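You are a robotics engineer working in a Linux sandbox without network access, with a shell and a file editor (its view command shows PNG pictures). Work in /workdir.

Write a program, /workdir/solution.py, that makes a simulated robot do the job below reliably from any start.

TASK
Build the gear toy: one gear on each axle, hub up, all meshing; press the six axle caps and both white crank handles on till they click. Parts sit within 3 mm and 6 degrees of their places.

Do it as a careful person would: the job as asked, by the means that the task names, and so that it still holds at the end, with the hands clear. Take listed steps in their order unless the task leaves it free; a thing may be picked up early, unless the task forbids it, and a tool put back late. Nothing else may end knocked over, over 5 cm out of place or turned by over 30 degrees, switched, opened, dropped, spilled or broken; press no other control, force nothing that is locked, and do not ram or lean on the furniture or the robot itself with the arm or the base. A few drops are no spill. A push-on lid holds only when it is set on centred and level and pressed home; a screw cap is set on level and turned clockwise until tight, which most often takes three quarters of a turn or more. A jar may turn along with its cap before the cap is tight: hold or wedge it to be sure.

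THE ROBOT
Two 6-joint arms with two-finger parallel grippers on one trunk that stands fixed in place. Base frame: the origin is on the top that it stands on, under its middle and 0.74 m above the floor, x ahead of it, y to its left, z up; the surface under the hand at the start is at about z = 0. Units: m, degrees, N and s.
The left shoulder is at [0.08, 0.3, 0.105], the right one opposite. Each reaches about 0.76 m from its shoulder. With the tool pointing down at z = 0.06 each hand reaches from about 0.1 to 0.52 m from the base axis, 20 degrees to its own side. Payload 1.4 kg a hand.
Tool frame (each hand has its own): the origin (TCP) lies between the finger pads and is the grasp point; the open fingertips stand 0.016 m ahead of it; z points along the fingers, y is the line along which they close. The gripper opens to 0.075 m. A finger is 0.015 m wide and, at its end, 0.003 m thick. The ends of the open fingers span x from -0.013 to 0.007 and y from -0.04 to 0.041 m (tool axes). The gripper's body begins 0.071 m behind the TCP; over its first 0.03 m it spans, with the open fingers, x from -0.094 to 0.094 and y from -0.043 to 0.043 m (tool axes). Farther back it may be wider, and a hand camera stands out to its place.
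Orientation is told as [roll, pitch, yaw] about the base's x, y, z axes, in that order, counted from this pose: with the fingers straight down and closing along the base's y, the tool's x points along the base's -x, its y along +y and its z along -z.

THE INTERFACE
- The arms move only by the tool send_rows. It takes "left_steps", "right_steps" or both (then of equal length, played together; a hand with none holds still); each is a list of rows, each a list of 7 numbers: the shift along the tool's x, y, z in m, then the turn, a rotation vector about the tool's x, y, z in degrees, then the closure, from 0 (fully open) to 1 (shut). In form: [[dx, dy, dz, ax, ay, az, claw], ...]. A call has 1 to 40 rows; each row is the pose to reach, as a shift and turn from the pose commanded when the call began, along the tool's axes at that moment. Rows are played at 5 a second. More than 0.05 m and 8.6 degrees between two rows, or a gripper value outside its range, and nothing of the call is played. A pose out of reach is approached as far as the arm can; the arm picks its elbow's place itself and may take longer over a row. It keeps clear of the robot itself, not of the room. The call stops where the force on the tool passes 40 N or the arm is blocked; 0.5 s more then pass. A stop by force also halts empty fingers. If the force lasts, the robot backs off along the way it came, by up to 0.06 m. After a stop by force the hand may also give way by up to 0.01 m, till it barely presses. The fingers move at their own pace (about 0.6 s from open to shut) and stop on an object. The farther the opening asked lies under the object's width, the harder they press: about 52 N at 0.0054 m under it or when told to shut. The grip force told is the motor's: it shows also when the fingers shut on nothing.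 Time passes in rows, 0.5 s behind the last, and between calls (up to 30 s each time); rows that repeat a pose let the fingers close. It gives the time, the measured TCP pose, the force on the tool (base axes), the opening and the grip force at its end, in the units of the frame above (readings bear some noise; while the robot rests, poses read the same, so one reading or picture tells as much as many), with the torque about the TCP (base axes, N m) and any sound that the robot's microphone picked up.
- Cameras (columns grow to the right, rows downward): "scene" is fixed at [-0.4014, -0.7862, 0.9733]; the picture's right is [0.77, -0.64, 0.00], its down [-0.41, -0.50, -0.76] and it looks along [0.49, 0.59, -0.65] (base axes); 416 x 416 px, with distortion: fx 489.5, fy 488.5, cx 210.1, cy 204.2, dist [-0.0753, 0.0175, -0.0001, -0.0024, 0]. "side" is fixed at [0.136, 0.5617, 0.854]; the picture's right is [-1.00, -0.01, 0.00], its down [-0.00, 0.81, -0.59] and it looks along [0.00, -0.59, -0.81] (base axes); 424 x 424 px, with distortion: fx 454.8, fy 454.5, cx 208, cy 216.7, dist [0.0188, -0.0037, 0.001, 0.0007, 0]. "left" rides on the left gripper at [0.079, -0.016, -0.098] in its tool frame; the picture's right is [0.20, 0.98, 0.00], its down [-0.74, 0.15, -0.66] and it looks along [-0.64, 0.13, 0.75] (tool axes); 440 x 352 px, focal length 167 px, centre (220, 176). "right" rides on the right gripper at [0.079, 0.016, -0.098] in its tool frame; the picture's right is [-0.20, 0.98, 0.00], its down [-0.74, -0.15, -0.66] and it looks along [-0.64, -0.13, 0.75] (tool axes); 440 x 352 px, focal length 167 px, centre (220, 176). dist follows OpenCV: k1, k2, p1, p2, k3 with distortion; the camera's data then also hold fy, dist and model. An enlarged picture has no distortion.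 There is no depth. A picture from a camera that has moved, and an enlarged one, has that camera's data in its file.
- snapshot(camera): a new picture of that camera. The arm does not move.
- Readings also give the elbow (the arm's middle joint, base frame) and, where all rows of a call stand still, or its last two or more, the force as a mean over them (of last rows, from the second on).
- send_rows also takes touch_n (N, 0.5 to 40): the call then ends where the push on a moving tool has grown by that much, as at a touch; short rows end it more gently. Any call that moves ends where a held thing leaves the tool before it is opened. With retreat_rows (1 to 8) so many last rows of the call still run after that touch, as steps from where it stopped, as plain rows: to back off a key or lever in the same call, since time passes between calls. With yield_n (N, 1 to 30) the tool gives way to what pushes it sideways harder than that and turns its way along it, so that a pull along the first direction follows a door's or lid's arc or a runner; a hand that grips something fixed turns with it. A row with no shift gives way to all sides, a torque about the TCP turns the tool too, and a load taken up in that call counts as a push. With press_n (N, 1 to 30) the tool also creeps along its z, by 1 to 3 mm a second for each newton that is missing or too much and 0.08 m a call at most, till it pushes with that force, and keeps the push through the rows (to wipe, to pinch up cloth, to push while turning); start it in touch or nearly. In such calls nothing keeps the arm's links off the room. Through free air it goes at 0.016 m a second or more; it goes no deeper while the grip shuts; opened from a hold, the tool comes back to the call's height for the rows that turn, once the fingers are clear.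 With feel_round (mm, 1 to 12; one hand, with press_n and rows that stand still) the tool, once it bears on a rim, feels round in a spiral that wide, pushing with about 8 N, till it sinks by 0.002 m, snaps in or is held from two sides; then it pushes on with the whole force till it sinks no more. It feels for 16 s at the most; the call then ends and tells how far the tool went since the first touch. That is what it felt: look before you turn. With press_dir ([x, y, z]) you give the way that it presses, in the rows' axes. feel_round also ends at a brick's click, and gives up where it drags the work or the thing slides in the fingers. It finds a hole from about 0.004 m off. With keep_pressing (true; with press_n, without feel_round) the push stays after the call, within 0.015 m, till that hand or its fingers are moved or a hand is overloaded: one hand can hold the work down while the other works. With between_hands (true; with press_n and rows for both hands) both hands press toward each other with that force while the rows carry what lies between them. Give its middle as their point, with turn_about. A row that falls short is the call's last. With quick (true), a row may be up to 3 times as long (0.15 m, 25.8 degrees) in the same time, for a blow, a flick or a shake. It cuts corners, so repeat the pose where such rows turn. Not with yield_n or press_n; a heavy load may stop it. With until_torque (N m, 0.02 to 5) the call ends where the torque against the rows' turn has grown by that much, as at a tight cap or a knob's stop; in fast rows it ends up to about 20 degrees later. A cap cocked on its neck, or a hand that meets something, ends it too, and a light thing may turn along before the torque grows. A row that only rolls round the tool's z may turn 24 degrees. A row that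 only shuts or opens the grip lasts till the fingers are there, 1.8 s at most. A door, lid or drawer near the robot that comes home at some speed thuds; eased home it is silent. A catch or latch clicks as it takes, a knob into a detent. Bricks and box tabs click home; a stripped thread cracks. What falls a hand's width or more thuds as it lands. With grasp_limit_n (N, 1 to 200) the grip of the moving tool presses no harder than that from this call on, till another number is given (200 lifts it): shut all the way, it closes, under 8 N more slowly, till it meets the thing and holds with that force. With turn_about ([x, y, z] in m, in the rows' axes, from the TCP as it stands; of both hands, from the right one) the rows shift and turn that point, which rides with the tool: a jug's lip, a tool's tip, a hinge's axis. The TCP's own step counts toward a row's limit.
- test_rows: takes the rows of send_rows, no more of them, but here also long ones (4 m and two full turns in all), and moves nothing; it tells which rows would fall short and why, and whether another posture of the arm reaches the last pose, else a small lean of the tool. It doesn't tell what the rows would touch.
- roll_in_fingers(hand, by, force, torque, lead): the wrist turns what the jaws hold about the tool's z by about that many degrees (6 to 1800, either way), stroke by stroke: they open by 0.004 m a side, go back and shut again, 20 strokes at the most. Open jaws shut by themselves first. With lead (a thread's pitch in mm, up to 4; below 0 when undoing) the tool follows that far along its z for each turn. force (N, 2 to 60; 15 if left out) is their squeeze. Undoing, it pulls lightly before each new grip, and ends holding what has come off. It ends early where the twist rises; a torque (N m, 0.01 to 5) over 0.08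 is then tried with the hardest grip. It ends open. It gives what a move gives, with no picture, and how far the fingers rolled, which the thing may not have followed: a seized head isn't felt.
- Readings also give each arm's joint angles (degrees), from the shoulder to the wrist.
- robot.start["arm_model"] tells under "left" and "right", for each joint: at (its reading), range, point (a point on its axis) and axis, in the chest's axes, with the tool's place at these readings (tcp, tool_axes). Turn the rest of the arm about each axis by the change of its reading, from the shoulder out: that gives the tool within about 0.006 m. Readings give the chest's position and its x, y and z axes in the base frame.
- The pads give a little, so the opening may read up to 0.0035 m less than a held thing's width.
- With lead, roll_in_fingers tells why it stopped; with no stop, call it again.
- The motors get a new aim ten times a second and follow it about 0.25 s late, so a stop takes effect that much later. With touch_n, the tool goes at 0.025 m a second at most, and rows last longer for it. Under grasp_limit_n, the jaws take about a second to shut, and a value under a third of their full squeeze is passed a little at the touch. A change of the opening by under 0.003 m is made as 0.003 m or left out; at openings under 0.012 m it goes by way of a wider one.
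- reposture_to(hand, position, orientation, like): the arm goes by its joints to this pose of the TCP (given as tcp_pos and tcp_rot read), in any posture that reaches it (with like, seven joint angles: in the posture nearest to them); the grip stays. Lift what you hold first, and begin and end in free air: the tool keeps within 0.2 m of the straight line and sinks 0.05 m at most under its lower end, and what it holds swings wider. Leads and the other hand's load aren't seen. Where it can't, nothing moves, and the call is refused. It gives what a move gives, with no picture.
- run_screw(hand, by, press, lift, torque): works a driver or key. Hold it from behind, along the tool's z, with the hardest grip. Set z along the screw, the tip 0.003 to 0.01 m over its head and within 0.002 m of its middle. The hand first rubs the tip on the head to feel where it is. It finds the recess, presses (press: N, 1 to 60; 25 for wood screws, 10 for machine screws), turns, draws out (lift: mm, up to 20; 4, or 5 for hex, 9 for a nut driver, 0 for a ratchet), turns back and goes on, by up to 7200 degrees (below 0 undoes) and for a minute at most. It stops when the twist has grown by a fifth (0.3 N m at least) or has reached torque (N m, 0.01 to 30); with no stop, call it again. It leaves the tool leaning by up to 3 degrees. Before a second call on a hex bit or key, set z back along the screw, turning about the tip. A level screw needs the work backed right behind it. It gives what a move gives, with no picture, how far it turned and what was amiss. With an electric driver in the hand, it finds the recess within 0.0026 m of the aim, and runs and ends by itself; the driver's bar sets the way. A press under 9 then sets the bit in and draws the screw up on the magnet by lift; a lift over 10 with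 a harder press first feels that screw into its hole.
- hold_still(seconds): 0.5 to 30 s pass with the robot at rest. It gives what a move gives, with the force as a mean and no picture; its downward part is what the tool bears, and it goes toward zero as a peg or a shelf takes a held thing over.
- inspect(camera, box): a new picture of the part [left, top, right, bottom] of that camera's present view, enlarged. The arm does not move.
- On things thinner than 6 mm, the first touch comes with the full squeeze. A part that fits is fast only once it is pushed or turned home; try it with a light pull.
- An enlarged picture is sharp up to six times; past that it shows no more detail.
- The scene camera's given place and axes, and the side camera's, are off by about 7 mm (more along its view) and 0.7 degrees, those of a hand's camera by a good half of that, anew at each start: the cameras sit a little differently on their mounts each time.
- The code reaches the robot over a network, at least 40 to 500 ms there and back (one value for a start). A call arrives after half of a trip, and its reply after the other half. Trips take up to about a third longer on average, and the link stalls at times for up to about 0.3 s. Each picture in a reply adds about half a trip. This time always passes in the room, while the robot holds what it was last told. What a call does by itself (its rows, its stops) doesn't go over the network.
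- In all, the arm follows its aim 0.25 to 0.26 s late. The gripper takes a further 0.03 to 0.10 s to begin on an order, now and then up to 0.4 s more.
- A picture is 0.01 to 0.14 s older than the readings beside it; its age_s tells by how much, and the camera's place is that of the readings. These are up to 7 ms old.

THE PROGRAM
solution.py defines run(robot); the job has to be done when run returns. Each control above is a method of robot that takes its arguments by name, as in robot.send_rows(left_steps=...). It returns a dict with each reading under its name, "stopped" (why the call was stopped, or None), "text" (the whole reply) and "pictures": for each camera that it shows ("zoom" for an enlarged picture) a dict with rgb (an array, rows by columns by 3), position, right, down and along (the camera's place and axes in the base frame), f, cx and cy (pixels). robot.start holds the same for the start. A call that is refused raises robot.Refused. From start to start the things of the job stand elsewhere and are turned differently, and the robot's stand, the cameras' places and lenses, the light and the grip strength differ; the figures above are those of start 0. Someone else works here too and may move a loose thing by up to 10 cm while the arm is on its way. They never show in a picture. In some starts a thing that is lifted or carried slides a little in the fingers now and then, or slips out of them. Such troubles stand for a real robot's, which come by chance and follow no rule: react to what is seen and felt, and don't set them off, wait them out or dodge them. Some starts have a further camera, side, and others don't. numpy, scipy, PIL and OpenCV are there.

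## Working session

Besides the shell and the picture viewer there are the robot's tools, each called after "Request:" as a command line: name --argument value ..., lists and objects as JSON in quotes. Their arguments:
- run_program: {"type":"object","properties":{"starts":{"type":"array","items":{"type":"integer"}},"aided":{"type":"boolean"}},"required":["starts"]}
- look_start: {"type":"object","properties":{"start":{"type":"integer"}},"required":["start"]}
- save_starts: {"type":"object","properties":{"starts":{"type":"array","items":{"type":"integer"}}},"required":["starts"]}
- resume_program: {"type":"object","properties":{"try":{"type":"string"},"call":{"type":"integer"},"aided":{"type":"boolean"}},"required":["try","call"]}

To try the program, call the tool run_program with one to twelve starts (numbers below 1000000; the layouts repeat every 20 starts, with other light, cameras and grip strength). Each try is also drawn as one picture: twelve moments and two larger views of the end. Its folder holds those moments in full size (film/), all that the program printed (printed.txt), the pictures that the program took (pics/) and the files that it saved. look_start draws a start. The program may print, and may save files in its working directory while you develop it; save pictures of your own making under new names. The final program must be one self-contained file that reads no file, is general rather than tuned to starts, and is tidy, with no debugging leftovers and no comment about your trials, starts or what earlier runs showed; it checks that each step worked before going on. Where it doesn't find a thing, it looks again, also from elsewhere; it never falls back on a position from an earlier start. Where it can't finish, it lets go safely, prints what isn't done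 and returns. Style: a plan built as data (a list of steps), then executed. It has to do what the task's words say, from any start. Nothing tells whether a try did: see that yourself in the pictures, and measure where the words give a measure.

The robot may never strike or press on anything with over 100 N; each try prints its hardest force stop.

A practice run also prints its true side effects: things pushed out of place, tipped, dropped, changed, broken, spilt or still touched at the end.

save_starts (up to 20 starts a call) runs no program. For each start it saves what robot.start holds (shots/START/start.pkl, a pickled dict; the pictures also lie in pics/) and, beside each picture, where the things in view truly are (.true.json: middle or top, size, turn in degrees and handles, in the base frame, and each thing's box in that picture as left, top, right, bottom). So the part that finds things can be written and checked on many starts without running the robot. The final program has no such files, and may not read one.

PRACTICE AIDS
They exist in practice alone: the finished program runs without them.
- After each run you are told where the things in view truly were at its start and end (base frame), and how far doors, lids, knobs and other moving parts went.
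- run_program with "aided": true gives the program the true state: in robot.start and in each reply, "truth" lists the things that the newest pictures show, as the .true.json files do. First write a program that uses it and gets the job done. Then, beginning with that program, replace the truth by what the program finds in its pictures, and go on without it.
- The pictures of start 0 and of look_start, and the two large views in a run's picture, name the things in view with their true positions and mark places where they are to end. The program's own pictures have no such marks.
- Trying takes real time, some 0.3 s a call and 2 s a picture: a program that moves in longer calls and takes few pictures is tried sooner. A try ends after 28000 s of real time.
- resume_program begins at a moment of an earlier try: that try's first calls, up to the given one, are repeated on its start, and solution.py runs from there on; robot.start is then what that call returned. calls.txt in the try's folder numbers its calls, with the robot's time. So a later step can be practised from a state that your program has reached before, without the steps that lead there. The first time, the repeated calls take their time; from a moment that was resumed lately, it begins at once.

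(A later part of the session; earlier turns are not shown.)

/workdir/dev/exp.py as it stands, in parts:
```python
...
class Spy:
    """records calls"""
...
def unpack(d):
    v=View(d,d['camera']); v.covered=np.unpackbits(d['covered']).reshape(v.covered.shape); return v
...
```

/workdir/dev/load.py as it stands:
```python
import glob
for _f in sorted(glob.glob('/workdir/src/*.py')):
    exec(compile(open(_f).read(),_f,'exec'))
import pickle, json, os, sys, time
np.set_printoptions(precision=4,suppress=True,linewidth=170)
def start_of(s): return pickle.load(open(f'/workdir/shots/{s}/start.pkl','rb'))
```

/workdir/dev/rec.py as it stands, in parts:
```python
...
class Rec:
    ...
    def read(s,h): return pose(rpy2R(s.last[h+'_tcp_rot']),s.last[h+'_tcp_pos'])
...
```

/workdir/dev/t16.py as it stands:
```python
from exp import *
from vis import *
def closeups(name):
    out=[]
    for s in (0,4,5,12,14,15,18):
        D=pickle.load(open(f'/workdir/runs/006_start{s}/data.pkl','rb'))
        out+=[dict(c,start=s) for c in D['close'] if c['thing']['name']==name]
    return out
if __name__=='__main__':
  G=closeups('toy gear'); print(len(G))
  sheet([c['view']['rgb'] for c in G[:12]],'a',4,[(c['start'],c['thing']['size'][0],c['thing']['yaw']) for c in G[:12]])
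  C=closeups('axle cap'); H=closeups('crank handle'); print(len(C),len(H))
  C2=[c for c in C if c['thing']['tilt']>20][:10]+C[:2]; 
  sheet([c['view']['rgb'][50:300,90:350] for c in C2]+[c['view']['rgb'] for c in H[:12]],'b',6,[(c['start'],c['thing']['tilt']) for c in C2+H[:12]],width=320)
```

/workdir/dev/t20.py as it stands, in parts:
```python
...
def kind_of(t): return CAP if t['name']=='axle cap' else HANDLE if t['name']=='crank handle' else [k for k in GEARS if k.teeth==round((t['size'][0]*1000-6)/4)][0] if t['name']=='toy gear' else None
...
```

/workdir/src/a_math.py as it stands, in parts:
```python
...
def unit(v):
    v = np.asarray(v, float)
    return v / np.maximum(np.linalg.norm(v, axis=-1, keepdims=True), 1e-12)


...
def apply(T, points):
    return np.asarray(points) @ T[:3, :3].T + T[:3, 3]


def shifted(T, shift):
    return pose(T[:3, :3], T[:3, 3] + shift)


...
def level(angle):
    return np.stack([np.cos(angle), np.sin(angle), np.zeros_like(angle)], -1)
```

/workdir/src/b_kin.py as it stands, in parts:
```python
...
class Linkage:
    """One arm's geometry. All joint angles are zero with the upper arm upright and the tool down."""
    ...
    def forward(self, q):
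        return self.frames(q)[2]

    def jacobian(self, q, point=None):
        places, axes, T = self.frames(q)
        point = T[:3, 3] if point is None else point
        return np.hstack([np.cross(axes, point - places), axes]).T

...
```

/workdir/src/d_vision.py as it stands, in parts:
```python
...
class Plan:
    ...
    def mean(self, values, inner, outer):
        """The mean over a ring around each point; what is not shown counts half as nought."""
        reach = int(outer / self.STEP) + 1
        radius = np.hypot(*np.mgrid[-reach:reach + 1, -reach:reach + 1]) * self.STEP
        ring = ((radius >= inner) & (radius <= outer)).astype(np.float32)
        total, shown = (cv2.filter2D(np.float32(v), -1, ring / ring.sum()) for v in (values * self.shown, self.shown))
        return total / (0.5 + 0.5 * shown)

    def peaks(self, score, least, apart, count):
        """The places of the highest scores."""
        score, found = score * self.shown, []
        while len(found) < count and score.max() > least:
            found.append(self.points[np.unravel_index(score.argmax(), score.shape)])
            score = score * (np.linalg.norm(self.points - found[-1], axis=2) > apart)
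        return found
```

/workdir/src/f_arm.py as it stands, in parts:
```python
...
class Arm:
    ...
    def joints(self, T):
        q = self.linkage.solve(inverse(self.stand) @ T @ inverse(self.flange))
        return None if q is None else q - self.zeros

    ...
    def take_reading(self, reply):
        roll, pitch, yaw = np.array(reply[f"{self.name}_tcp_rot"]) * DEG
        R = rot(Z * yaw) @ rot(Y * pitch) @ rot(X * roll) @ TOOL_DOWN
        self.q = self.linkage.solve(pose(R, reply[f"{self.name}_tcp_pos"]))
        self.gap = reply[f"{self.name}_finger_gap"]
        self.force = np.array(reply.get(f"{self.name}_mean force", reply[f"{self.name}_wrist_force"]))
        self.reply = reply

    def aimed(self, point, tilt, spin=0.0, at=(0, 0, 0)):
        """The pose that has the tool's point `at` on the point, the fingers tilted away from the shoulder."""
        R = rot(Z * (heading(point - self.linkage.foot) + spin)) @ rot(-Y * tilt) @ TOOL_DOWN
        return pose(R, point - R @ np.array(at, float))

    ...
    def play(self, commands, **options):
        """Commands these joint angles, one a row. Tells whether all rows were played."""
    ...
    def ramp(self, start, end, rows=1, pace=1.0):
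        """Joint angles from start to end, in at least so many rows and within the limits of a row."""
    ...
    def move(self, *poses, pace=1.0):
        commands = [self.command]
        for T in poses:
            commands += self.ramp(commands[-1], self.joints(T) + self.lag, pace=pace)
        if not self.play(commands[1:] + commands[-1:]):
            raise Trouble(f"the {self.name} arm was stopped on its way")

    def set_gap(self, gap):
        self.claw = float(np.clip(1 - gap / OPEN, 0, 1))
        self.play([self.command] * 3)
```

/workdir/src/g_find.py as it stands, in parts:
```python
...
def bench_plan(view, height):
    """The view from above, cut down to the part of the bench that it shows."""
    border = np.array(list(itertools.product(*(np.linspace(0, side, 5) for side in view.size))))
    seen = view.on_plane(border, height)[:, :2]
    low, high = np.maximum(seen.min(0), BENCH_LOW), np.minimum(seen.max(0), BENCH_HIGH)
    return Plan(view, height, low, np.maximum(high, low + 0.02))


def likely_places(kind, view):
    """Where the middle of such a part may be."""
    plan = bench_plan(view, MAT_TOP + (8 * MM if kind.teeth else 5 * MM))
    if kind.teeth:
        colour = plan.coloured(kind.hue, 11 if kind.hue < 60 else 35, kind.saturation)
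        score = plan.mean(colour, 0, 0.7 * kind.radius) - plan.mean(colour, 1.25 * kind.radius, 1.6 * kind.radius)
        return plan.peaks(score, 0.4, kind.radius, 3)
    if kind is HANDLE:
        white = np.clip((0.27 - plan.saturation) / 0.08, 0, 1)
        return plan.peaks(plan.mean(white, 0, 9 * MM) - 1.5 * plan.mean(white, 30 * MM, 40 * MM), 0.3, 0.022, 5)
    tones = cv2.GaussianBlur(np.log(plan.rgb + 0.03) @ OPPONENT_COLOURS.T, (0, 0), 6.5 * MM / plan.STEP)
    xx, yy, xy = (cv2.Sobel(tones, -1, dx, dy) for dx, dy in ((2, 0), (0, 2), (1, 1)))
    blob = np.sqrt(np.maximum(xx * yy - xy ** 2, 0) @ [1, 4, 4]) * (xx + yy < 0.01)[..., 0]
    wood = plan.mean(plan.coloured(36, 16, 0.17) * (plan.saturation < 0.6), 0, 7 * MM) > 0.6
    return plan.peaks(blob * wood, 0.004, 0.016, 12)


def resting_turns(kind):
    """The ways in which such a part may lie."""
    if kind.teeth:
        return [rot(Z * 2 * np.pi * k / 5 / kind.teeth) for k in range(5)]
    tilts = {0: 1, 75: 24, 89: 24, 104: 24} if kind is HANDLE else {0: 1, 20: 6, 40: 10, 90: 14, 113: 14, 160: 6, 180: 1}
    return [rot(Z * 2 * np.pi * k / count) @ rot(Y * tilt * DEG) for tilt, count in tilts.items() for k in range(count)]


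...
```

View /workdir/view/a.png

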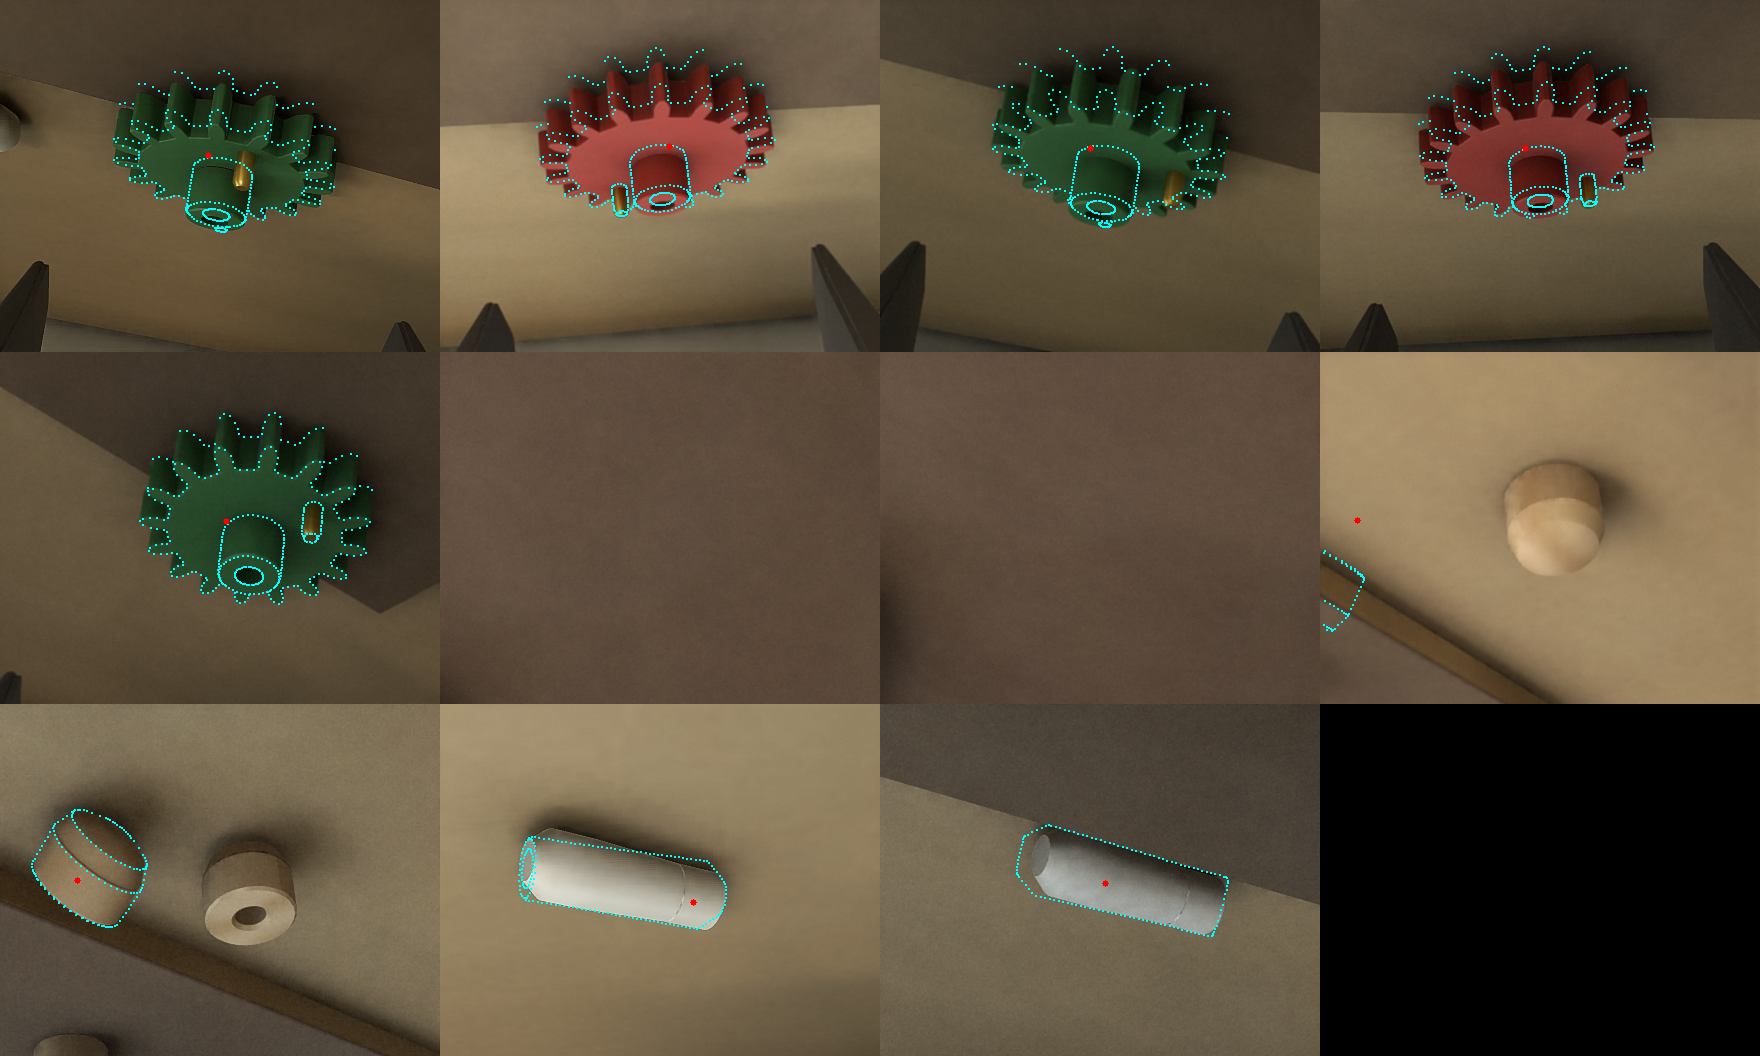

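```bash
cd /workdir; cp solution.py dev/collect006.py; cat > solution.py <<'E'
import sys; sys.path.insert(0,'/workdir/dev')
from exp import *
def run(robot):
    robot=Spy(robot); a=Arm(robot,'right'); D=[]
    T=[t for t in robot.truth if 'centre' in t]
    G=[np.array([x,y,0.009]) for x in np.arange(.33,.46,.01) for y in np.arange(-.3,-.15,.01)]
    def room(p): return min(np.hypot(*(p-t['centre'])[:2])-(max(t['size'][:2])/2 if 'base' not in t['name'] else .165) for t in T if 'mat' not in t['name'])
    p=max(G,key=room); print(p,room(p))
    K=np.array([80,80,80,20,20,20.])
    def log(tag,F): D.append(dict(tag=tag,F=F,cmd=a.command.copy(),q=a.q.copy(),r={k:v for k,v in a.reply.items() if k not in('pictures','truth')}))
    try:
        a.set_gap(0.0)
        for tilt,spin in ((0,0),(35,0),(30,70)):
            T0=a.aimed(p+Z*0.025,tilt*DEG,spin*DEG,(0,0,.014)); a.move(shifted(T0,Z*.03),T0); log('free',0)
            for k in range(1,14):
                a.play([a.joints(shifted(T0,-Z*.003*k))+a.lag]*3); log('down',k)
            q=a.q.copy(); c=a.command.copy(); J=a.linkage.jacobian(q,apply(a.tool,Z*.014))
            for F in (2,4,6,9,12,15,18,21,24,18,12,6,0):
                ok=a.play(a.ramp(a.command,c+J.T@np.r_[0,0,-F,0,0,0]/K,2)+[c+J.T@np.r_[0,0,-F,0,0,0]/K]*3); log('press',F)
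                if not ok: print('stop',a.reply['text'][-400:]); break
            a.move(T0); log('free',0)
        T0=a.aimed(p+Z*0.025,0,0,(0,0,.014)); a.move(T0); log('free',0)
        r=robot.send_rows(right_steps=[[0,0,.045,0,0,0,1]],touch_n=5); a.take_reading(r); log('touch',0); print(r['text'][-300:],r['stopped'])
        r=robot.send_rows(right_steps=[[0,0,0,0,0,0,1]]*25,press_n=15); a.take_reading(r); log('pressn',0); print(r['text'],r['stopped'])
        r=robot.send_rows(right_steps=[[0,0,0,0,0,0,1]]*5); a.take_reading(r); log('after',0)
        r=robot.send_rows(right_steps=[[0,0,-.04,0,0,0,1]]*5); a.take_reading(r); log('up40',0)
    finally:
        pickle.dump(dict(D=D,start={k:v for k,v in robot.start.items() if k!='pictures'}),open('data.pkl','wb'))
E
```

```text
(no output)
```

Request:
run_program --starts '[1,6]' --aided true

```text
start 1: the program crashed; ended at 0 s after 0 calls; force stops 0; side effects: none; picture: runs/007_start1/film.png
truly, at the start (base frame, m): gear toy base middle [0.34, 0.06, 0.037], turned -90.0 degrees; toy gear middle [0.441, -0.235, 0.022], turned 127.0 degrees; toy gear middle [0.314, 0.266, 0.022], turned 39.0 degrees; toy gear middle [0.275, -0.16, 0.022], turned 10.0 degrees; toy gear middle [0.389, 0.414, 0.022], turned -179.0 degrees; toy gear middle [0.338, -0.34, 0.018], turned -152.0 degrees; toy gear middle [0.27, 0.365, 0.022], turned -126.0 degrees; axle cap middle [0.199, 0.261, 0.016], turned 77.0 degrees; axle cap middle [0.125, 0.219, 0.007], turned 30.0 degrees; axle cap middle [0.125, 0.015, 0.007], turned 161.0 degrees; axle cap middle [0.232, -0.026, 0.016], turned 88.0 degrees; axle cap middle [0.183, -0.07, 0.016], turned 43.0 degrees; axle cap middle [0.195, -0.027, 0.016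], turned -141.0 degrees; crank handle middle [0.464, 0.065, 0.016], turned 20.0 degrees; crank handle middle [0.543, 0.0, 0.007], turned -3.0 degrees; blue t-shirt middle [0.314, -0.483, 0.032], its own corners (two of the hem, then the upper outer ends) [[0.309, -0.404, 0.001], [0.319, -0.476, 0.001], [0.216, -0.533, 0.001], [0.391, -0.428, 0.001]], the middle of its top edge [0.292, -0.567, 0.005], 20% lying open
truly, at the end (base frame, m): gear toy base middle [0.34, 0.06, 0.037], turned -90.0 degrees; toy gear middle [0.441, -0.235, 0.022], turned 127.0 degrees; toy gear middle [0.314, 0.266, 0.022], turned 39.0 degrees; toy gear middle [0.275, -0.16, 0.022], turned 10.0 degrees; toy gear middle [0.389, 0.414, 0.022], turned -179.0 degrees; toy gear middle [0.338, -0.34, 0.018], turned -152.0 degrees; toy gear middle [0.27, 0.365, 0.022], turned -126.0 degrees; axle cap middle [0.199, 0.261, 0.016], turned 77.0 degrees; axle cap middle [0.125, 0.219, 0.007], turned 30.0 degrees; axle cap middle [0.125, 0.015, 0.007], turned 161.0 degrees; axle cap middle [0.232, -0.026, 0.016], turned 88.0 degrees; axle cap middle [0.183, -0.07, 0.016], turned 43.0 degrees; axle cap middle [0.195, -0.027, 0.016], turned -141.0 degrees; crank handle middle [0.464, 0.065, 0.016], turned 20.0 degrees; crank handle middle [0.543, 0.0, 0.007], turned -3.0 degrees; blue t-shirt middle [0.314, -0.483, 0.032], its own corners (two of the hem, then the upper outer ends) [[0.309, -0.404, 0.001], [0.319, -0.476, 0.001], [0.216, -0.533, 0.001], [0.391, -0.428, 0.001]], the middle of its top edge [0.292, -0.567, 0.005], 20% lying open
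Traceback (most recent call last):
  File "solution.py", line 8, in run
    p=max(G,key=room); print(p,room(p))
  File "solution.py", line 7, in room
    def room(p): return min(np.hypot(*(p-t['centre'])[:2])-(max(t['size'][:2])/2 if 'base' not in t['name'] else .165) for t in T if 'mat' not in t['name'])
                        ~~~^^^^^^^^^^^^^^^^^^^^^^^^^^^^^^^^^^^^^^^^^^^^^^^^^^^^^^^^^^^^^^^^^^^^^^^^^^^^^^^^^^^^^^^^^^^^^^^^^^^^^^^^^^^^^^^^^^^^^^^^^^^^^^^^^
  File "solution.py", line 7, in <genexpr>
    def room(p): return min(np.hypot(*(p-t['centre'])[:2])-(max(t['size'][:2])/2 if 'base' not in t['name'] else .165) for t in T if 'mat' not in t['name'])
                                                                ~^^^^^^^^
KeyError: 'size'

start 6: the program crashed; ended at 0 s after 0 calls; force stops 0; side effects: none; picture: runs/007_start6/film.png
truly, at the start (base frame, m): gear toy base middle [0.39, 0.01, 0.037], turned -90.0 degrees; toy gear middle [0.469, -0.282, 0.022], turned -127.0 degrees; toy gear middle [0.524, 0.147, 0.022], turned 98.0 degrees; toy gear middle [0.515, -0.166, 0.022], turned -120.0 degrees; toy gear middle [0.425, 0.339, 0.022], turned 86.0 degrees; toy gear middle [0.282, -0.295, 0.022], turned -162.0 degrees; toy gear middle [0.33, 0.324, 0.022], turned -82.0 degrees; axle cap middle [0.217, 0.117, 0.016], turned 10.0 degrees; axle cap middle [0.217, 0.244, 0.016], turned 156.0 degrees; axle cap middle [0.222, -0.156, 0.016], turned 70.0 degrees; axle cap middle [0.159, -0.003, 0.007], turned -102.0 degrees; axle cap middle [0.203, 0.032, 0.007], turned -120.0 degrees; axle cap middle [0.157, -0.12, 0.007], turned 101.0 degrees; crank handle middle [0.566, -0.063, 0.007], turned 154.0 degrees; crank handle middle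 [0.508, 0.045, 0.016], turned 70.0 degrees; blue t-shirt middle [0.364, -0.533, 0.032], its own corners (two of the hem, then the upper outer ends) [[0.359, -0.454, 0.001], [0.369, -0.526, 0.001], [0.266, -0.583, 0.001], [0.441, -0.478, 0.001]], the middle of its top edge [0.342, -0.617, 0.005], 20% lying open
truly, at the end (base frame, m): gear toy base middle [0.39, 0.01, 0.037], turned -90.0 degrees; toy gear middle [0.469, -0.282, 0.022], turned -127.0 degrees; toy gear middle [0.524, 0.147, 0.022], turned 98.0 degrees; toy gear middle [0.515, -0.166, 0.022], turned -120.0 degrees; toy gear middle [0.425, 0.339, 0.022], turned 86.0 degrees; toy gear middle [0.282, -0.295, 0.022], turned -162.0 degrees; toy gear middle [0.33, 0.324, 0.022], turned -82.0 degrees; axle cap middle [0.217, 0.117, 0.016], turned 10.0 degrees; axle cap middle [0.217, 0.244, 0.016], turned 156.0 degrees; axle cap middle [0.222, -0.156, 0.016], turned 70.0 degrees; axle cap middle [0.159, -0.003, 0.007], turned -102.0 degrees; axle cap middle [0.203, 0.032, 0.007], turned -120.0 degrees; axle cap middle [0.157, -0.12, 0.007], turned 101.0 degrees; crank handle middle [0.566, -0.063, 0.007], turned 154.0 degrees; crank handle middle [0.508, 0.045, 0.016], turned 70.0 degrees; blue t-shirt middle [0.364, -0.533, 0.032], its own corners (two of the hem, then the upper outer ends) [[0.359, -0.454, 0.001], [0.369, -0.526, 0.001], [0.266, -0.583, 0.001], [0.441, -0.478, 0.001]], the middle of its top edge [0.342, -0.617, 0.005], 20% lying open
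Traceback (most recent call last):
  File "solution.py", line 8, in run
    p=max(G,key=room); print(p,room(p))
  File "solution.py", line 7, in room
    def room(p): return min(np.hypot(*(p-t['centre'])[:2])-(max(t['size'][:2])/2 if 'base' not in t['name'] else .165) for t in T if 'mat' not in t['name'])
                        ~~~^^^^^^^^^^^^^^^^^^^^^^^^^^^^^^^^^^^^^^^^^^^^^^^^^^^^^^^^^^^^^^^^^^^^^^^^^^^^^^^^^^^^^^^^^^^^^^^^^^^^^^^^^^^^^^^^^^^^^^^^^^^^^^^^^
  File "solution.py", line 7, in <genexpr>
    def room(p): return min(np.hypot(*(p-t['centre'])[:2])-(max(t['size'][:2])/2 if 'base' not in t['name'] else .165) for t in T if 'mat' not in t['name'])
                                                                ~^^^^^^^^
KeyError: 'size'
```

```bash
cd /workdir; sed -i "s/if 'centre' in t\]/if 'size' in t]/" solution.py; python - <<'E'
import json,glob
for s in range(20):
    f=sorted(glob.glob(f'shots/{s}/pics/*scene*.true.json'))[0]; T=json.load(open(f)); T=T['things'] if isinstance(T,dict) else T
    print(s,[(t['name'][:9],t['centre'],t['tilt']) for t in T if 'size' in t and ((t['name']=='toy gear' and (t['tilt']>1 or abs(t['centre'][2]-.022)>.0015)) or (t['name']=='axle cap' and t['tilt']>2))])
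E
```

```text
0 [('axle cap', [0.132, 0.013, 0.007], 180)]
1 [('toy gear', [0.338, -0.34, 0.018], 13)]
2 [('toy gear', [0.489, -0.3, 0.02], 10), ('axle cap', [0.157, -0.204, 0.012], 40)]
3 [('axle cap', [0.204, 0.103, 0.011], 31)]
4 []
5 [('toy gear', [0.482, -0.018, 0.02], 25), ('toy gear', [0.483, 0.224, 0.02], 13), ('axle cap', [0.134, -0.12, 0.007], 180)]
6 []
7 []
8 [('toy gear', [0.532, 0.121, 0.02], 25)]
9 [('toy gear', [0.484, 0.137, 0.019], 23), ('axle cap', [0.137, -0.05, 0.007], 180)]
10 []
11 [('toy gear', [0.526, 0.307, 0.021], 13)]
12 [('toy gear', [0.487, -0.305, 0.02], 10), ('toy gear', [0.274, -0.456, 0.013], 0), ('axle cap', [0.133, -0.076, 0.007], 180), ('axle cap', [0.135, -0.138, 0.007], 180), ('axle cap', [0.124, -0.003, 0.009], 90)]
13 [('toy gear', [0.356, -0.484, 0.02], 21)]
14 [('toy gear', [0.488, -0.272, 0.02], 10), ('toy gear', [0.485, 0.209, 0.02], 12), ('axle cap', [0.156, -0.033, 0.011], 40)]
15 [('axle cap', [0.182, 0.221, 0.007], 180), ('axle cap', [0.192, -0.047, 0.009], 113), ('axle cap', [0.183, -0.015, 0.007], 180)]
16 [('toy gear', [0.412, -0.323, 0.022], 13), ('axle cap', [0.178, 0.099, 0.009], 90)]
17 [('toy gear', [0.329, -0.508, 0.013], 0)]
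18 []
19 []
```

Request:
run_program --starts '[6]' --aided true

```text
start 6: the program ran to its end; ended at 135 s after 82 calls; force stops 2, the hardest at 41 N; side effects: none; picture: runs/008_start6/film.png
truly, at the start (base frame, m): gear toy base middle [0.39, 0.01, 0.037], turned -90.0 degrees; toy gear middle [0.469, -0.282, 0.022], turned -127.0 degrees; toy gear middle [0.524, 0.147, 0.022], turned 98.0 degrees; toy gear middle [0.515, -0.166, 0.022], turned -120.0 degrees; toy gear middle [0.425, 0.339, 0.022], turned 86.0 degrees; toy gear middle [0.282, -0.295, 0.022], turned -162.0 degrees; toy gear middle [0.33, 0.324, 0.022], turned -82.0 degrees; axle cap middle [0.217, 0.117, 0.016], turned 10.0 degrees; axle cap middle [0.217, 0.244, 0.016], turned 156.0 degrees; axle cap middle [0.222, -0.156, 0.016], turned 70.0 degrees; axle cap middle [0.159, -0.003, 0.007], turned -102.0 degrees; axle cap middle [0.203, 0.032, 0.007], turned -120.0 degrees; axle cap middle [0.157, -0.12, 0.007], turned 101.0 degrees; crank handle middle [0.566, -0.063, 0.007], turned 154.0 degrees; crank handle middle [0.508, 0.045, 0.016], turned 70.0 degrees; blue t-shirt middle [0.364, -0.533, 0.032], its own corners (two of the hem, then the upper outer ends) [[0.359, -0.454, 0.001], [0.369, -0.526, 0.001], [0.266, -0.583, 0.001], [0.441, -0.478, 0.001]], the middle of its top edge [0.342, -0.617, 0.005], 20% lying open
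truly, at the end (base frame, m): gear toy base middle [0.39, 0.01, 0.037], turned -90.0 degrees; toy gear middle [0.47, -0.282, 0.022], turned -126.0 degrees; toy gear middle [0.524, 0.147, 0.022], turned 99.0 degrees; toy gear middle [0.516, -0.166, 0.022], turned -120.0 degrees; toy gear middle [0.425, 0.339, 0.022], turned 86.0 degrees; toy gear middle [0.283, -0.295, 0.022], turned -162.0 degrees; toy gear middle [0.33, 0.324, 0.022], turned -82.0 degrees; axle cap middle [0.217, 0.117, 0.016], turned 10.0 degrees; axle cap middle [0.217, 0.244, 0.016], turned 156.0 degrees; axle cap middle [0.223, -0.156, 0.016], turned 70.0 degrees; axle cap middle [0.159, -0.003, 0.007], turned -102.0 degrees; axle cap middle [0.203, 0.032, 0.007], turned -120.0 degrees; axle cap middle [0.157, -0.12, 0.007], turned 101.0 degrees; crank handle middle [0.566, -0.063, 0.007], turned 154.0 degrees; crank handle middle [0.506, 0.046, 0.016], turned 154.0 degrees; kit board middle [0.37, 0.01, 0.005], turned -90.0 degrees
[ 0.36  -0.23   0.009] 0.07686773244895642
stop 4]
right_elbow: [0.038, -0.3051, 0.366]
right joints allow a turn about the tool's z of: [120.0, -120.0]
chest position: [0.0, 0.0, 0.105]
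chest axes: [[1.0, 0.0, 0.0], [0.0, 1.0, 0.0], [0.0, 0.0, 1.0]]
stops so far: 1, the hardest at 40 N
stopped in row 5 (right hand): the force on the tool passed its limit at 40 N (the readings are from after the stop); the commanded pose is now the measured one
stop ]
right_elbow: [0.1089, -0.2981, 0.3671]
right joints allow a turn about the tool's z of: [210.0, -40.0]
chest position: [0.0, 0.0, 0.105]
chest axes: [[1.0, 0.0, 0.0], [0.0, 1.0, 0.0], [0.0, 0.0, 1.0]]
stops so far: 2, the hardest at 41 N
stopped in row 3 (right hand): the force on the tool passed its limit at 41 N (the readings are from after the stop); the commanded pose is now the measured one
.0]
chest position: [0.0, 0.0, 0.105]
chest axes: [[1.0, 0.0, 0.0], [0.0, 1.0, 0.0], [0.0, 0.0, 1.0]]
stops so far: 2, the hardest at 41 N
stopped in row 1 (right hand): the force on the tool changed by as much as was asked; the commanded pose now lies on the row's line, as far along as the tool got stopped in row 1 (right hand): the force on the tool changed by as much as was asked; the commanded pose now lies on the row's line, as far along as the tool got
time: 131.8
left_tcp_pos: [0.3983, 0.2947, 0.1196]
left_tcp_rot: [-0.5, 0.6, 0.0]
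left_wrist_force: [0.0, 0.5, -0.3]
left_mean force: [0.07, 0.03, -0.01]
left_wrist_torque: [0.02, -0.01, -0.01]
left_finger_gap: 0.075
left_grasp_force: 0.0
left_joint angles: [0.5, 25.4, 0.0, 74.8, 80.5, 89.5, 0.6]
left_elbow: [0.193, 0.2991, 0.3439]
right_tcp_pos: [0.3596, -0.2324, 0.0229]
right_tcp_rot: [-1.0, 0.1, 13.6]
right_wrist_force: [2.0, 0.6, 16.2]
right_mean force: [2.19, 0.61, 14.22]
right_wrist_torque: [0.04, 0.01, 0.04]
right_finger_gap: 0.0
right_grasp_force: 0.1
right_joint angles: [13.3, 21.1, 0.0, 103.1, 55.8, 91.0, -0.3]
right_elbow: [0.1721, -0.2739, 0.3509]
right joints allow a turn about the tool's z of: [120.0, -120.0]
chest position: [0.0, 0.0, 0.105]
chest axes: [[1.0, 0.0, 0.0002], [0.0, 1.0, -0.0001], [-0.0002, 0.0001, 1.0]]
stops so far: 2, the hardest at 41 N None
```

```bash
cd /workdir/dev; cat > t21.py <<'E'
from load import *
d=pickle.load(open('/workdir/runs/008_start6/data.pkl','rb')); st=d['start']; L=Linkage(st['arm_model']['right'],np.array(st['chest position']))
np.set_printoptions(precision=2,suppress=True,linewidth=200)
for x in d['D']:
    r=x['r']; W=np.r_[r.get('right_mean force',r['right_wrist_force']),r['right_wrist_torque']]; tau=-L.jacobian(x['q']).T@W; e=(x['cmd']-x['q'])/DEG
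    if x['tag']=='down' and x['F']%2: continue
    print(x['tag'],x['F'],'p',(L.forward(x['q'])[:3,3]*1000).round(1),'F',W[:3].round(1),'e',e,'tau',tau)
E
python t21.py
```

```text
free 0 p [ 361.4 -228.    48.8] F [ 1.4 -0.3  0.8] e [-0.04 -0.11  0.57 -0.35 -0.3   0.68] tau [ 0.21  0.29  0.54  0.26  0.06 -0.01]
down 2 p [ 361.2 -228.4   44.3] F [0.6 0.2 0.9] e [ 0.01  0.23  0.5  -0.42 -0.3   0.62] tau [ 0.01  0.28  0.35  0.1  -0.03  0.03]
down 4 p [ 362.  -228.1   39.2] F [ 0.8 -0.1  1.7] e [-0.01  0.4   0.54 -0.33 -0.3   0.64] tau [0.1  0.5  0.53 0.06 0.02 0.01]
down 6 p [ 361.5 -228.1   33.8] F [0.6 0.  0.9] e [-0.04  0.56  0.47 -0.42 -0.3   0.57] tau [ 0.07  0.24  0.29  0.02 -0.03  0.04]
down 8 p [ 361.7 -228.    27.4] F [0.7 0.3 1.1] e [-0.05  0.5   0.45 -0.35 -0.3   0.58] tau [ 0.    0.32  0.41  0.09 -0.1   0.05]
down 10 p [ 361.8 -228.4   24.3] F [0.6 0.2 3.4] e [ 0.03  0.74  0.83 -0.97 -0.3   0.6 ] tau [ 0.03  1.03  0.85 -0.01 -0.02  0.04]
down 12 p [ 362.  -228.3   23.9] F [2.4 0.6 8.3] e [ 0.02  1.15  1.61 -2.16 -0.3   0.61] tau [ 0.04  2.63  2.44  0.25 -0.03  0.05]
press 2 p [ 361.8 -228.2   23.4] F [ 1.1  0.6 10.6] e [-0.01  2.19  1.71 -2.45 -0.3   0.55] tau [-0.04  3.23  2.52 -0.1  -0.09  0.09]
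press 4 p [ 361.5 -228.2   23.1] F [-0.2 -0.  12. ] e [-0.02  2.64  1.86 -2.6  -0.31  0.56] tau [ 0.01  3.53  2.34 -0.48  0.02  0.01]
press 6 p [ 361.6 -228.6   23. ] F [ 1.2  0.7 14.4] e [ 0.05  3.05  2.13 -2.83 -0.32  0.58] tau [-0.07  4.34  3.31 -0.23 -0.06  0.06]
press 9 p [ 361.5 -228.4   22.6] F [ 0.7  0.3 16.6] e [ 0.07  3.56  2.58 -3.23 -0.43  0.57] tau [-0.04  4.94  3.53 -0.46 -0.08  0.02]
press 12 p [ 361.5 -228.8   22.1] F [ 0.9  0.6 19.5] e [ 0.12  4.16  2.91 -3.49 -0.44  0.42] tau [-0.07  5.86  4.25 -0.45 -0.07  0.06]
press 15 p [ 361.2 -227.8   21.8] F [ 0.8  0.4 21.7] e [-0.11  4.78  3.27 -3.79 -0.36  0.55] tau [-0.05  6.45  4.61 -0.59 -0.07  0.04]
press 18 p [ 361.1 -227.8   21.4] F [ 0.   0.2 24.4] e [-0.13  5.3   3.71 -4.18 -0.37  0.47] tau [-0.01  7.24  4.92 -0.85 -0.11  0.04]
press 21 p [ 360.6 -228.    20.5] F [-0.6  0.3 26.7] e [-0.1   5.78  4.08 -4.56 -0.38  0.55] tau [-0.1   7.86  5.17 -1.07 -0.1   0.06]
press 24 p [ 358.9 -228.4   19.1] F [ 0.9  0.2 28.2] e [-0.11  6.29  4.25 -4.96 -0.4   0.46] tau [ 0.03  8.34  5.83 -0.88 -0.06  0.05]
press 18 p [ 360.8 -228.3   21.3] F [ 0.7  0.8 24.2] e [-0.06  5.28  3.69 -4.25 -0.37  0.4 ] tau [-0.14  7.21  5.1  -0.69 -0.15  0.07]
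press 12 p [ 361.1 -228.2   22.2] F [ 0.9  0.2 19.4] e [-0.05  4.22  2.85 -3.49 -0.34  0.49] tau [ 0.02  5.82  4.19 -0.48 -0.03  0.01]
press 6 p [ 361.4 -228.2   22.9] F [-1.4 -0.1 13.6] e [-0.05  2.97  2.2  -2.92 -0.32  0.39] tau [-0.06  3.92  2.3  -0.79 -0.06  0.02]
press 0 p [ 361.6 -227.8   23.7] F [ 0.5 -0.2  9.3] e [-0.12  1.81  1.45 -2.26 -0.3   0.35] tau [ 0.12  2.78  2.01 -0.23 -0.    0.01]
free 0 p [ 356.1 -229.1   41.1] F [-0.2 -0.8 -1.9] e [-0.16 -0.82 -0.57 -0.01 -0.21  0.39] tau [ 0.22 -0.55 -0.46  0.02  0.14 -0.03]
free 0 p [ 353.6 -230.2   49.9] F [ 0.1 -0.5  0.6] e [-0.2   0.58  0.58 -0.66  0.06  0.52] tau [ 0.12  0.17  0.19  0.05  0.04 -0.03]
down 2 p [ 353.4 -230.4   43.1] F [-0.1 -0.3  1.4] e [-0.14  0.44  0.59 -0.73 -0.03  0.39] tau [0.1  0.36 0.39 0.07 0.02 0.02]
down 4 p [ 354.1 -230.3   37.1] F [-0.1 -0.3  1.8] e [-0.15  0.38  0.61 -0.58  0.03  0.48] tau [ 0.09  0.47  0.53  0.13  0.04 -0.  ]
down 6 p [ 354.2 -230.3   31.2] F [-0.   0.1  1.7] e [-0.14  0.4   0.63 -0.63  0.03  0.47] tau [-0.02  0.44  0.52  0.13 -0.03  0.03]
down 8 p [ 356.2 -229.2   30.7] F [-1.3 -0.5  5. ] e [-0.27  1.15  1.08 -1.03  0.05  0.49] tau [ 0.05  1.24  1.1   0.14  0.02 -0.02]
down 10 p [ 360.4 -228.6   30.3] F [-3.  -0.9  9. ] e [-0.21  1.67  1.59 -0.97  0.09  0.51] tau [0.11 2.29 1.87 0.21 0.07 0.02]
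down 12 p [ 364.3 -227.4   30. ] F [-4.8 -1.6 12.6] e [-0.25  2.34  1.96 -0.8   0.06  0.46] tau [ 0.1   3.15  2.38  0.18 -0.   -0.01]
press 2 p [ 367.2 -227.1   29.6] F [-6.6 -1.3 16.4] e [-0.17  3.06  2.44  0.54  0.02  0.39] tau [-0.03  4.21  3.14  0.34 -0.04  0.06]
press 4 p [ 366.9 -227.1   29.3] F [-6.3 -1.6 18.6] e [-0.22  3.53  2.84  1.33  0.11  0.51] tau [0.06 4.85 3.96 0.63 0.03 0.  ]
press 6 p [ 366.2 -227.8   26.2] F [-7.2 -1.4 19.5] e [-0.09  3.56  3.01  2.47  0.03  0.41] tau [-0.06  5.05  3.92  0.56 -0.02  0.04]
press 9 p [ 365.8 -227.1   25.5] F [-7.5 -1.7 21.9] e [-0.24  4.11  3.71  3.6   0.06  0.46] tau [-0.04  5.72  4.6   0.77 -0.08  0.04]
press 12 p [ 365.3 -227.6   25.2] F [-8.2 -1.5 25.9] e [-0.16  5.06  3.98  5.16  0.01  0.39] tau [-0.15  6.77  5.67  1.07 -0.06 -0.02]
press 15 p [ 363.9 -227.4   23.6] F [-9.  -2.3 27.9] e [-0.25  5.62  4.54  6.21 -0.    0.39] tau [ 0.05  7.33  6.05  1.16 -0.01  0.01]
press 18 p [ 362.4 -228.    22.3] F [-9.9 -2.3 30.8] e [-0.22  6.28  5.09  7.17  0.04  0.44] tau [-0.04  8.07  6.7   1.29 -0.03  0.01]
press 21 p [ 361.5 -228.6   21.3] F [-10.5  -1.9  35.3] e [-0.09  6.92  5.7   8.21 -0.08  0.42] tau [-0.19  9.22  7.88  1.6  -0.08  0.  ]
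press 24 p [ 371.9 -225.7   31. ] F [-11.2  -2.5  37.9] e [ 0.   0.5 -0.4  0.3  0.   0. ] tau [-0.04 10.58  9.2   2.3  -0.04  0.03]
free 0 p [ 339.2 -233.5   31.1] F [ 1.2 -0.1 -0.5] e [-0.3  -0.66 -1.59 -0.95  0.12  0.2 ] tau [ 0.06 -0.01  0.26  0.26  0.04 -0.06]
free 0 p [ 349.6 -238.7   40.7] F [1.2 0.5 0.9] e [-0.41 -0.04 -0.79 -1.21  1.14  0.38] tau [-0.01  0.3   0.6   0.28 -0.09  0.01]
down 2 p [ 349.1 -238.9   33.6] F [0.3 0.3 1.5] e [-0.41 -0.2  -0.86 -1.17  1.2   0.39] tau [-0.03  0.38  0.4   0.03 -0.05  0.05]
down 4 p [ 349.3 -239.    28.6] F [0.5 0.2 1. ] e [-0.35 -0.09 -0.76 -1.28  1.12  0.37] tau [-0.02  0.27  0.37  0.08 -0.06  0.01]
down 6 p [ 349.5 -239.1   28. ] F [ 0.7 -0.1  6.8] e [-0.27  0.33  0.06 -2.55  1.02  0.29] tau [ 0.12  1.84  1.78  0.14 -0.18  0.05]
down 8 p [ 349.3 -238.6   27.6] F [ 0.5 -1.2 11.5] e [-0.1   1.43  0.08 -3.    0.54  0.34] tau [ 0.36  3.07  2.8   0.1  -0.19  0.02]
down 10 p [ 349.4 -238.6   27.2] F [-0.6 -2.  16. ] e [ 0.14  1.94  0.82 -4.28  0.13  0.28] tau [ 0.53  4.2   3.48 -0.15 -0.24  0.07]
down 12 p [ 348.8 -238.1   26.8] F [-1.8 -2.8 18.9] e [ 0.21  3.09  0.83 -4.87 -0.17  0.4 ] tau [ 0.68  4.86  3.77 -0.4  -0.3   0.12]
press 2 p [ 348.7 -238.2   26.3] F [-2.5 -3.7 23.4] e [ 0.33  3.87  1.32 -5.2  -0.65  0.62] tau [ 0.85  5.99  4.58 -0.54 -0.36  0.13]
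press 4 p [ 348.7 -238.4   26. ] F [-3.5 -3.1 23.8] e [ 0.5   4.18  1.64 -5.13 -1.17  0.52] tau [ 0.64  6.02  4.33 -0.79 -0.51  0.21]
press 6 p [ 348.1 -238.6   25.3] F [-3.  -3.4 25.8] e [ 0.48  4.57  1.84 -4.99 -1.39  0.59] tau [ 0.79  6.6   4.97 -0.66 -0.53  0.2 ]
press 9 p [ 346.1 -239.1   22.1] F [-2.2 -3.3 26.8] e [ 0.52  4.75  2.06 -4.82 -1.77  0.61] tau [ 0.82  6.9   5.39 -0.51 -0.61  0.18]
press 12 p [ 345.6 -239.2   21.2] F [-3.4 -3.3 29. ] e [ 0.56  5.2   2.51 -4.71 -2.26  0.58] tau [ 0.72  7.42  5.52 -0.73 -0.7   0.19]
press 15 p [ 345.4 -239.3   20.8] F [-3.2 -3.6 31.9] e [ 0.58  5.76  2.96 -4.53 -2.72  0.73] tau [ 0.79  8.18  6.24 -0.7  -0.8   0.19]
press 18 p [ 345.2 -239.4   20.6] F [-4.1 -3.7 34.5] e [ 0.6   6.36  3.4  -4.4  -3.17  0.72] tau [ 0.78  8.85  6.57 -0.84 -0.9   0.21]
press 21 p [ 345.  -239.4   20.3] F [-3.2 -4.1 37.1] e [ 0.61  6.9   3.9  -4.3  -3.63  0.78] tau [ 0.96  9.56  7.42 -0.69 -0.93  0.2 ]
press 24 p [ 345.5 -237.1   28.2] F [-0.9 -0.2  4. ] e [ 0.   0.5 -0.4  0.3  0.   0. ] tau [-0.02  0.95  0.6  -0.24 -0.18  0.05]
free 0 p [ 355.9 -238.2   36.1] F [-1.7 -0.8 -0.7] e [-0.13 -0.03 -2.08  2.04  0.62  0.53] tau [ 0.15 -0.3  -0.74 -0.42  0.1   0.08]
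free 0 p [ 358.3 -233.    40.1] F [-2.6 -1.4 -0.9] e [-0.12  0.15 -1.87  1.72  1.   -0.35] tau [ 0.22 -0.39 -1.01 -0.59  0.11 -0.05]
touch 0 p [ 359.2 -233.3   24.6] F [-1.  -0.3  1.1] e [ 0.02 -1.08 -3.87  4.96  0.9  -0.39] tau [ 0.02  0.27 -0.09 -0.26  0.05 -0.  ]
pressn 0 p [ 359.6 -232.4   22.9] F [ 2.2  0.6 14.2] e [-0.17 -1.06 -4.26  5.62  1.   -0.3 ] tau [-0.07  4.27  3.48 -0.08 -0.01 -0.05]
after 0 p [ 359.6 -232.4   22.9] F [ 2.4  0.6 16.2] e [-0.17 -1.06 -4.26  5.62  1.   -0.3 ] tau [-0.03  4.88  3.95 -0.09  0.02 -0.02]
up40 0 p [ 353.2 -233.9   31.8] F [-1.7 -0.7 -1.4] e [-0.19 -0.8  -2.86  2.07  1.01 -0.38] tau [ 0.09 -0.52 -0.83 -0.36  0.06 -0.02]
```

```bash
cd /workdir; python - <<'E'
s=open('src/g_find.py').read()
s=s.replace("plan = bench_plan(view, MAT_TOP + (8 * MM if kind.teeth else 5 * MM))","plan = bench_plan(view, MAT_TOP + (11 * MM if kind.teeth else 3 * MM))")
s=s.replace("return plan.peaks(score, 0.4, kind.radius, 3)","return plan.peaks(plan.mean(score, 0, 0.4 * kind.radius), 0.4, 1.5 * kind.radius, 3)")
s=s.replace("return plan.peaks(plan.mean(white, 0, 9 * MM) - 1.5 * plan.mean(white, 30 * MM, 40 * MM), 0.3, 0.022, 5)","return plan.peaks(plan.mean(white, 0, 20 * MM) - 1.5 * plan.mean(white, 32 * MM, 42 * MM), 0.15, 0.025, 5)")
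s=s.replace('''        return [rot(Z * 2 * np.pi * k / 5 / kind.teeth) for k in range(5)]
''','''        leanings = [np.eye(3)] + [rot(level(azimuth) * 17 * DEG) for azimuth in np.arange(8) * np.pi / 4]
        return [R @ rot(Z * 2 * np.pi * k / 5 / kind.teeth) for R in leanings for k in range(5)]
''')
open('src/g_find.py','w').write(s)
E
cd dev; cat > t22.py <<'E'
from t20 import *
for s in (0,4,5,12,14,15,18):
    D=pickle.load(open(f'/workdir/runs/006_start{s}/data.pkl','rb')); t0=time.time()
    hits={}; fp={'cap':0,'han':0,'gear':0}; errs={'cap':[],'han':[],'gear':[]}; fps=[]
    for g in D['survey']:
        T=[t for t in g['truth'] if 'size' in t and kind_of(t)]
        for d in g['views'][1:]:
            v=unpack(d)
            for k in GEARS+[CAP,HANDLE]:
                n='cap' if k is CAP else 'han' if k is HANDLE else 'gear'
                for p in likely_places(k,v):
                    t=min([t for t in T if kind_of(t) is k],key=lambda t:np.linalg.norm(p-t['centre']),default=None)
                    e=np.linalg.norm(np.cross(unit(p-v.eye),t['centre']-v.eye)) if t else 1
                    if e<0.018: key=(n,*np.round(t['centre'][:2],2)); hits[key]=hits.get(key,0)+1; errs[n].append(e)
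                    else: fp[n]+=1
    print(s,{n:sorted(v for k,v in hits.items() if k[0]==n) for n in fp},fp,{n:np.percentile(e,[50,90]).round(4) for n,e in errs.items() if e},'%.0fs'%(time.time()-t0))
E
python t22.py
```

```text
0 {'cap': [2, 2, 2, 3, 4, 5], 'han': [5, 7], 'gear': [3, 4, 5, 5, 6, 6]} {'cap': 414, 'han': 57, 'gear': 35} {'cap': array([0.0057, 0.0086]), 'han': array([0.0075, 0.0147]), 'gear': array([0.0073, 0.0147])} 7s
4 {'cap': [3, 5, 5, 8, 9, 10], 'han': [4, 7], 'gear': [3, 4, 5, 6, 6, 7]} {'cap': 392, 'han': 54, 'gear': 33} {'cap': array([0.0034, 0.0068]), 'han': array([0.0046, 0.0143]), 'gear': array([0.0068, 0.0138])} 7s
5 {'cap': [1, 3, 3, 4, 6, 9], 'han': [6, 8], 'gear': [3, 4, 5, 5, 5, 5]} {'cap': 406, 'han': 36, 'gear': 38} {'cap': array([0.0036, 0.0149]), 'han': array([0.0045, 0.0093]), 'gear': array([0.0047, 0.0117])} 7s
12 {'cap': [2, 2, 3, 4, 5, 7], 'han': [4, 7], 'gear': [3, 4, 5, 5, 5, 7]} {'cap': 409, 'han': 47, 'gear': 36} {'cap': array([0.0076, 0.0153]), 'han': array([0.0044, 0.0065]), 'gear': array([0.0107, 0.0132])} 7s
14 {'cap': [2, 2, 3, 4, 5, 8], 'han': [3, 9], 'gear': [3, 4, 5, 5, 6, 6]} {'cap': 408, 'han': 56, 'gear': 39} {'cap': array([0.0034, 0.0116]), 'han': array([0.0083, 0.017 ]), 'gear': array([0.0074, 0.0127])} 7s
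15 {'cap': [3, 4, 5, 5, 5, 8], 'han': [4, 7], 'gear': [2, 3, 4, 5, 6, 6]} {'cap': 402, 'han': 84, 'gear': 33} {'cap': array([0.0051, 0.0146]), 'han': array([0.006 , 0.0153]), 'gear': array([0.0089, 0.0132])} 7s
18 {'cap': [3, 5, 6, 8, 8, 10], 'han': [4, 9], 'gear': [1, 2, 3, 4, 5, 5, 5]} {'cap': 392, 'han': 55, 'gear': 31} {'cap': array([0.0041, 0.0099]), 'han': array([0.0094, 0.0146]), 'gear': array([0.0074, 0.013 ])} 7s
```

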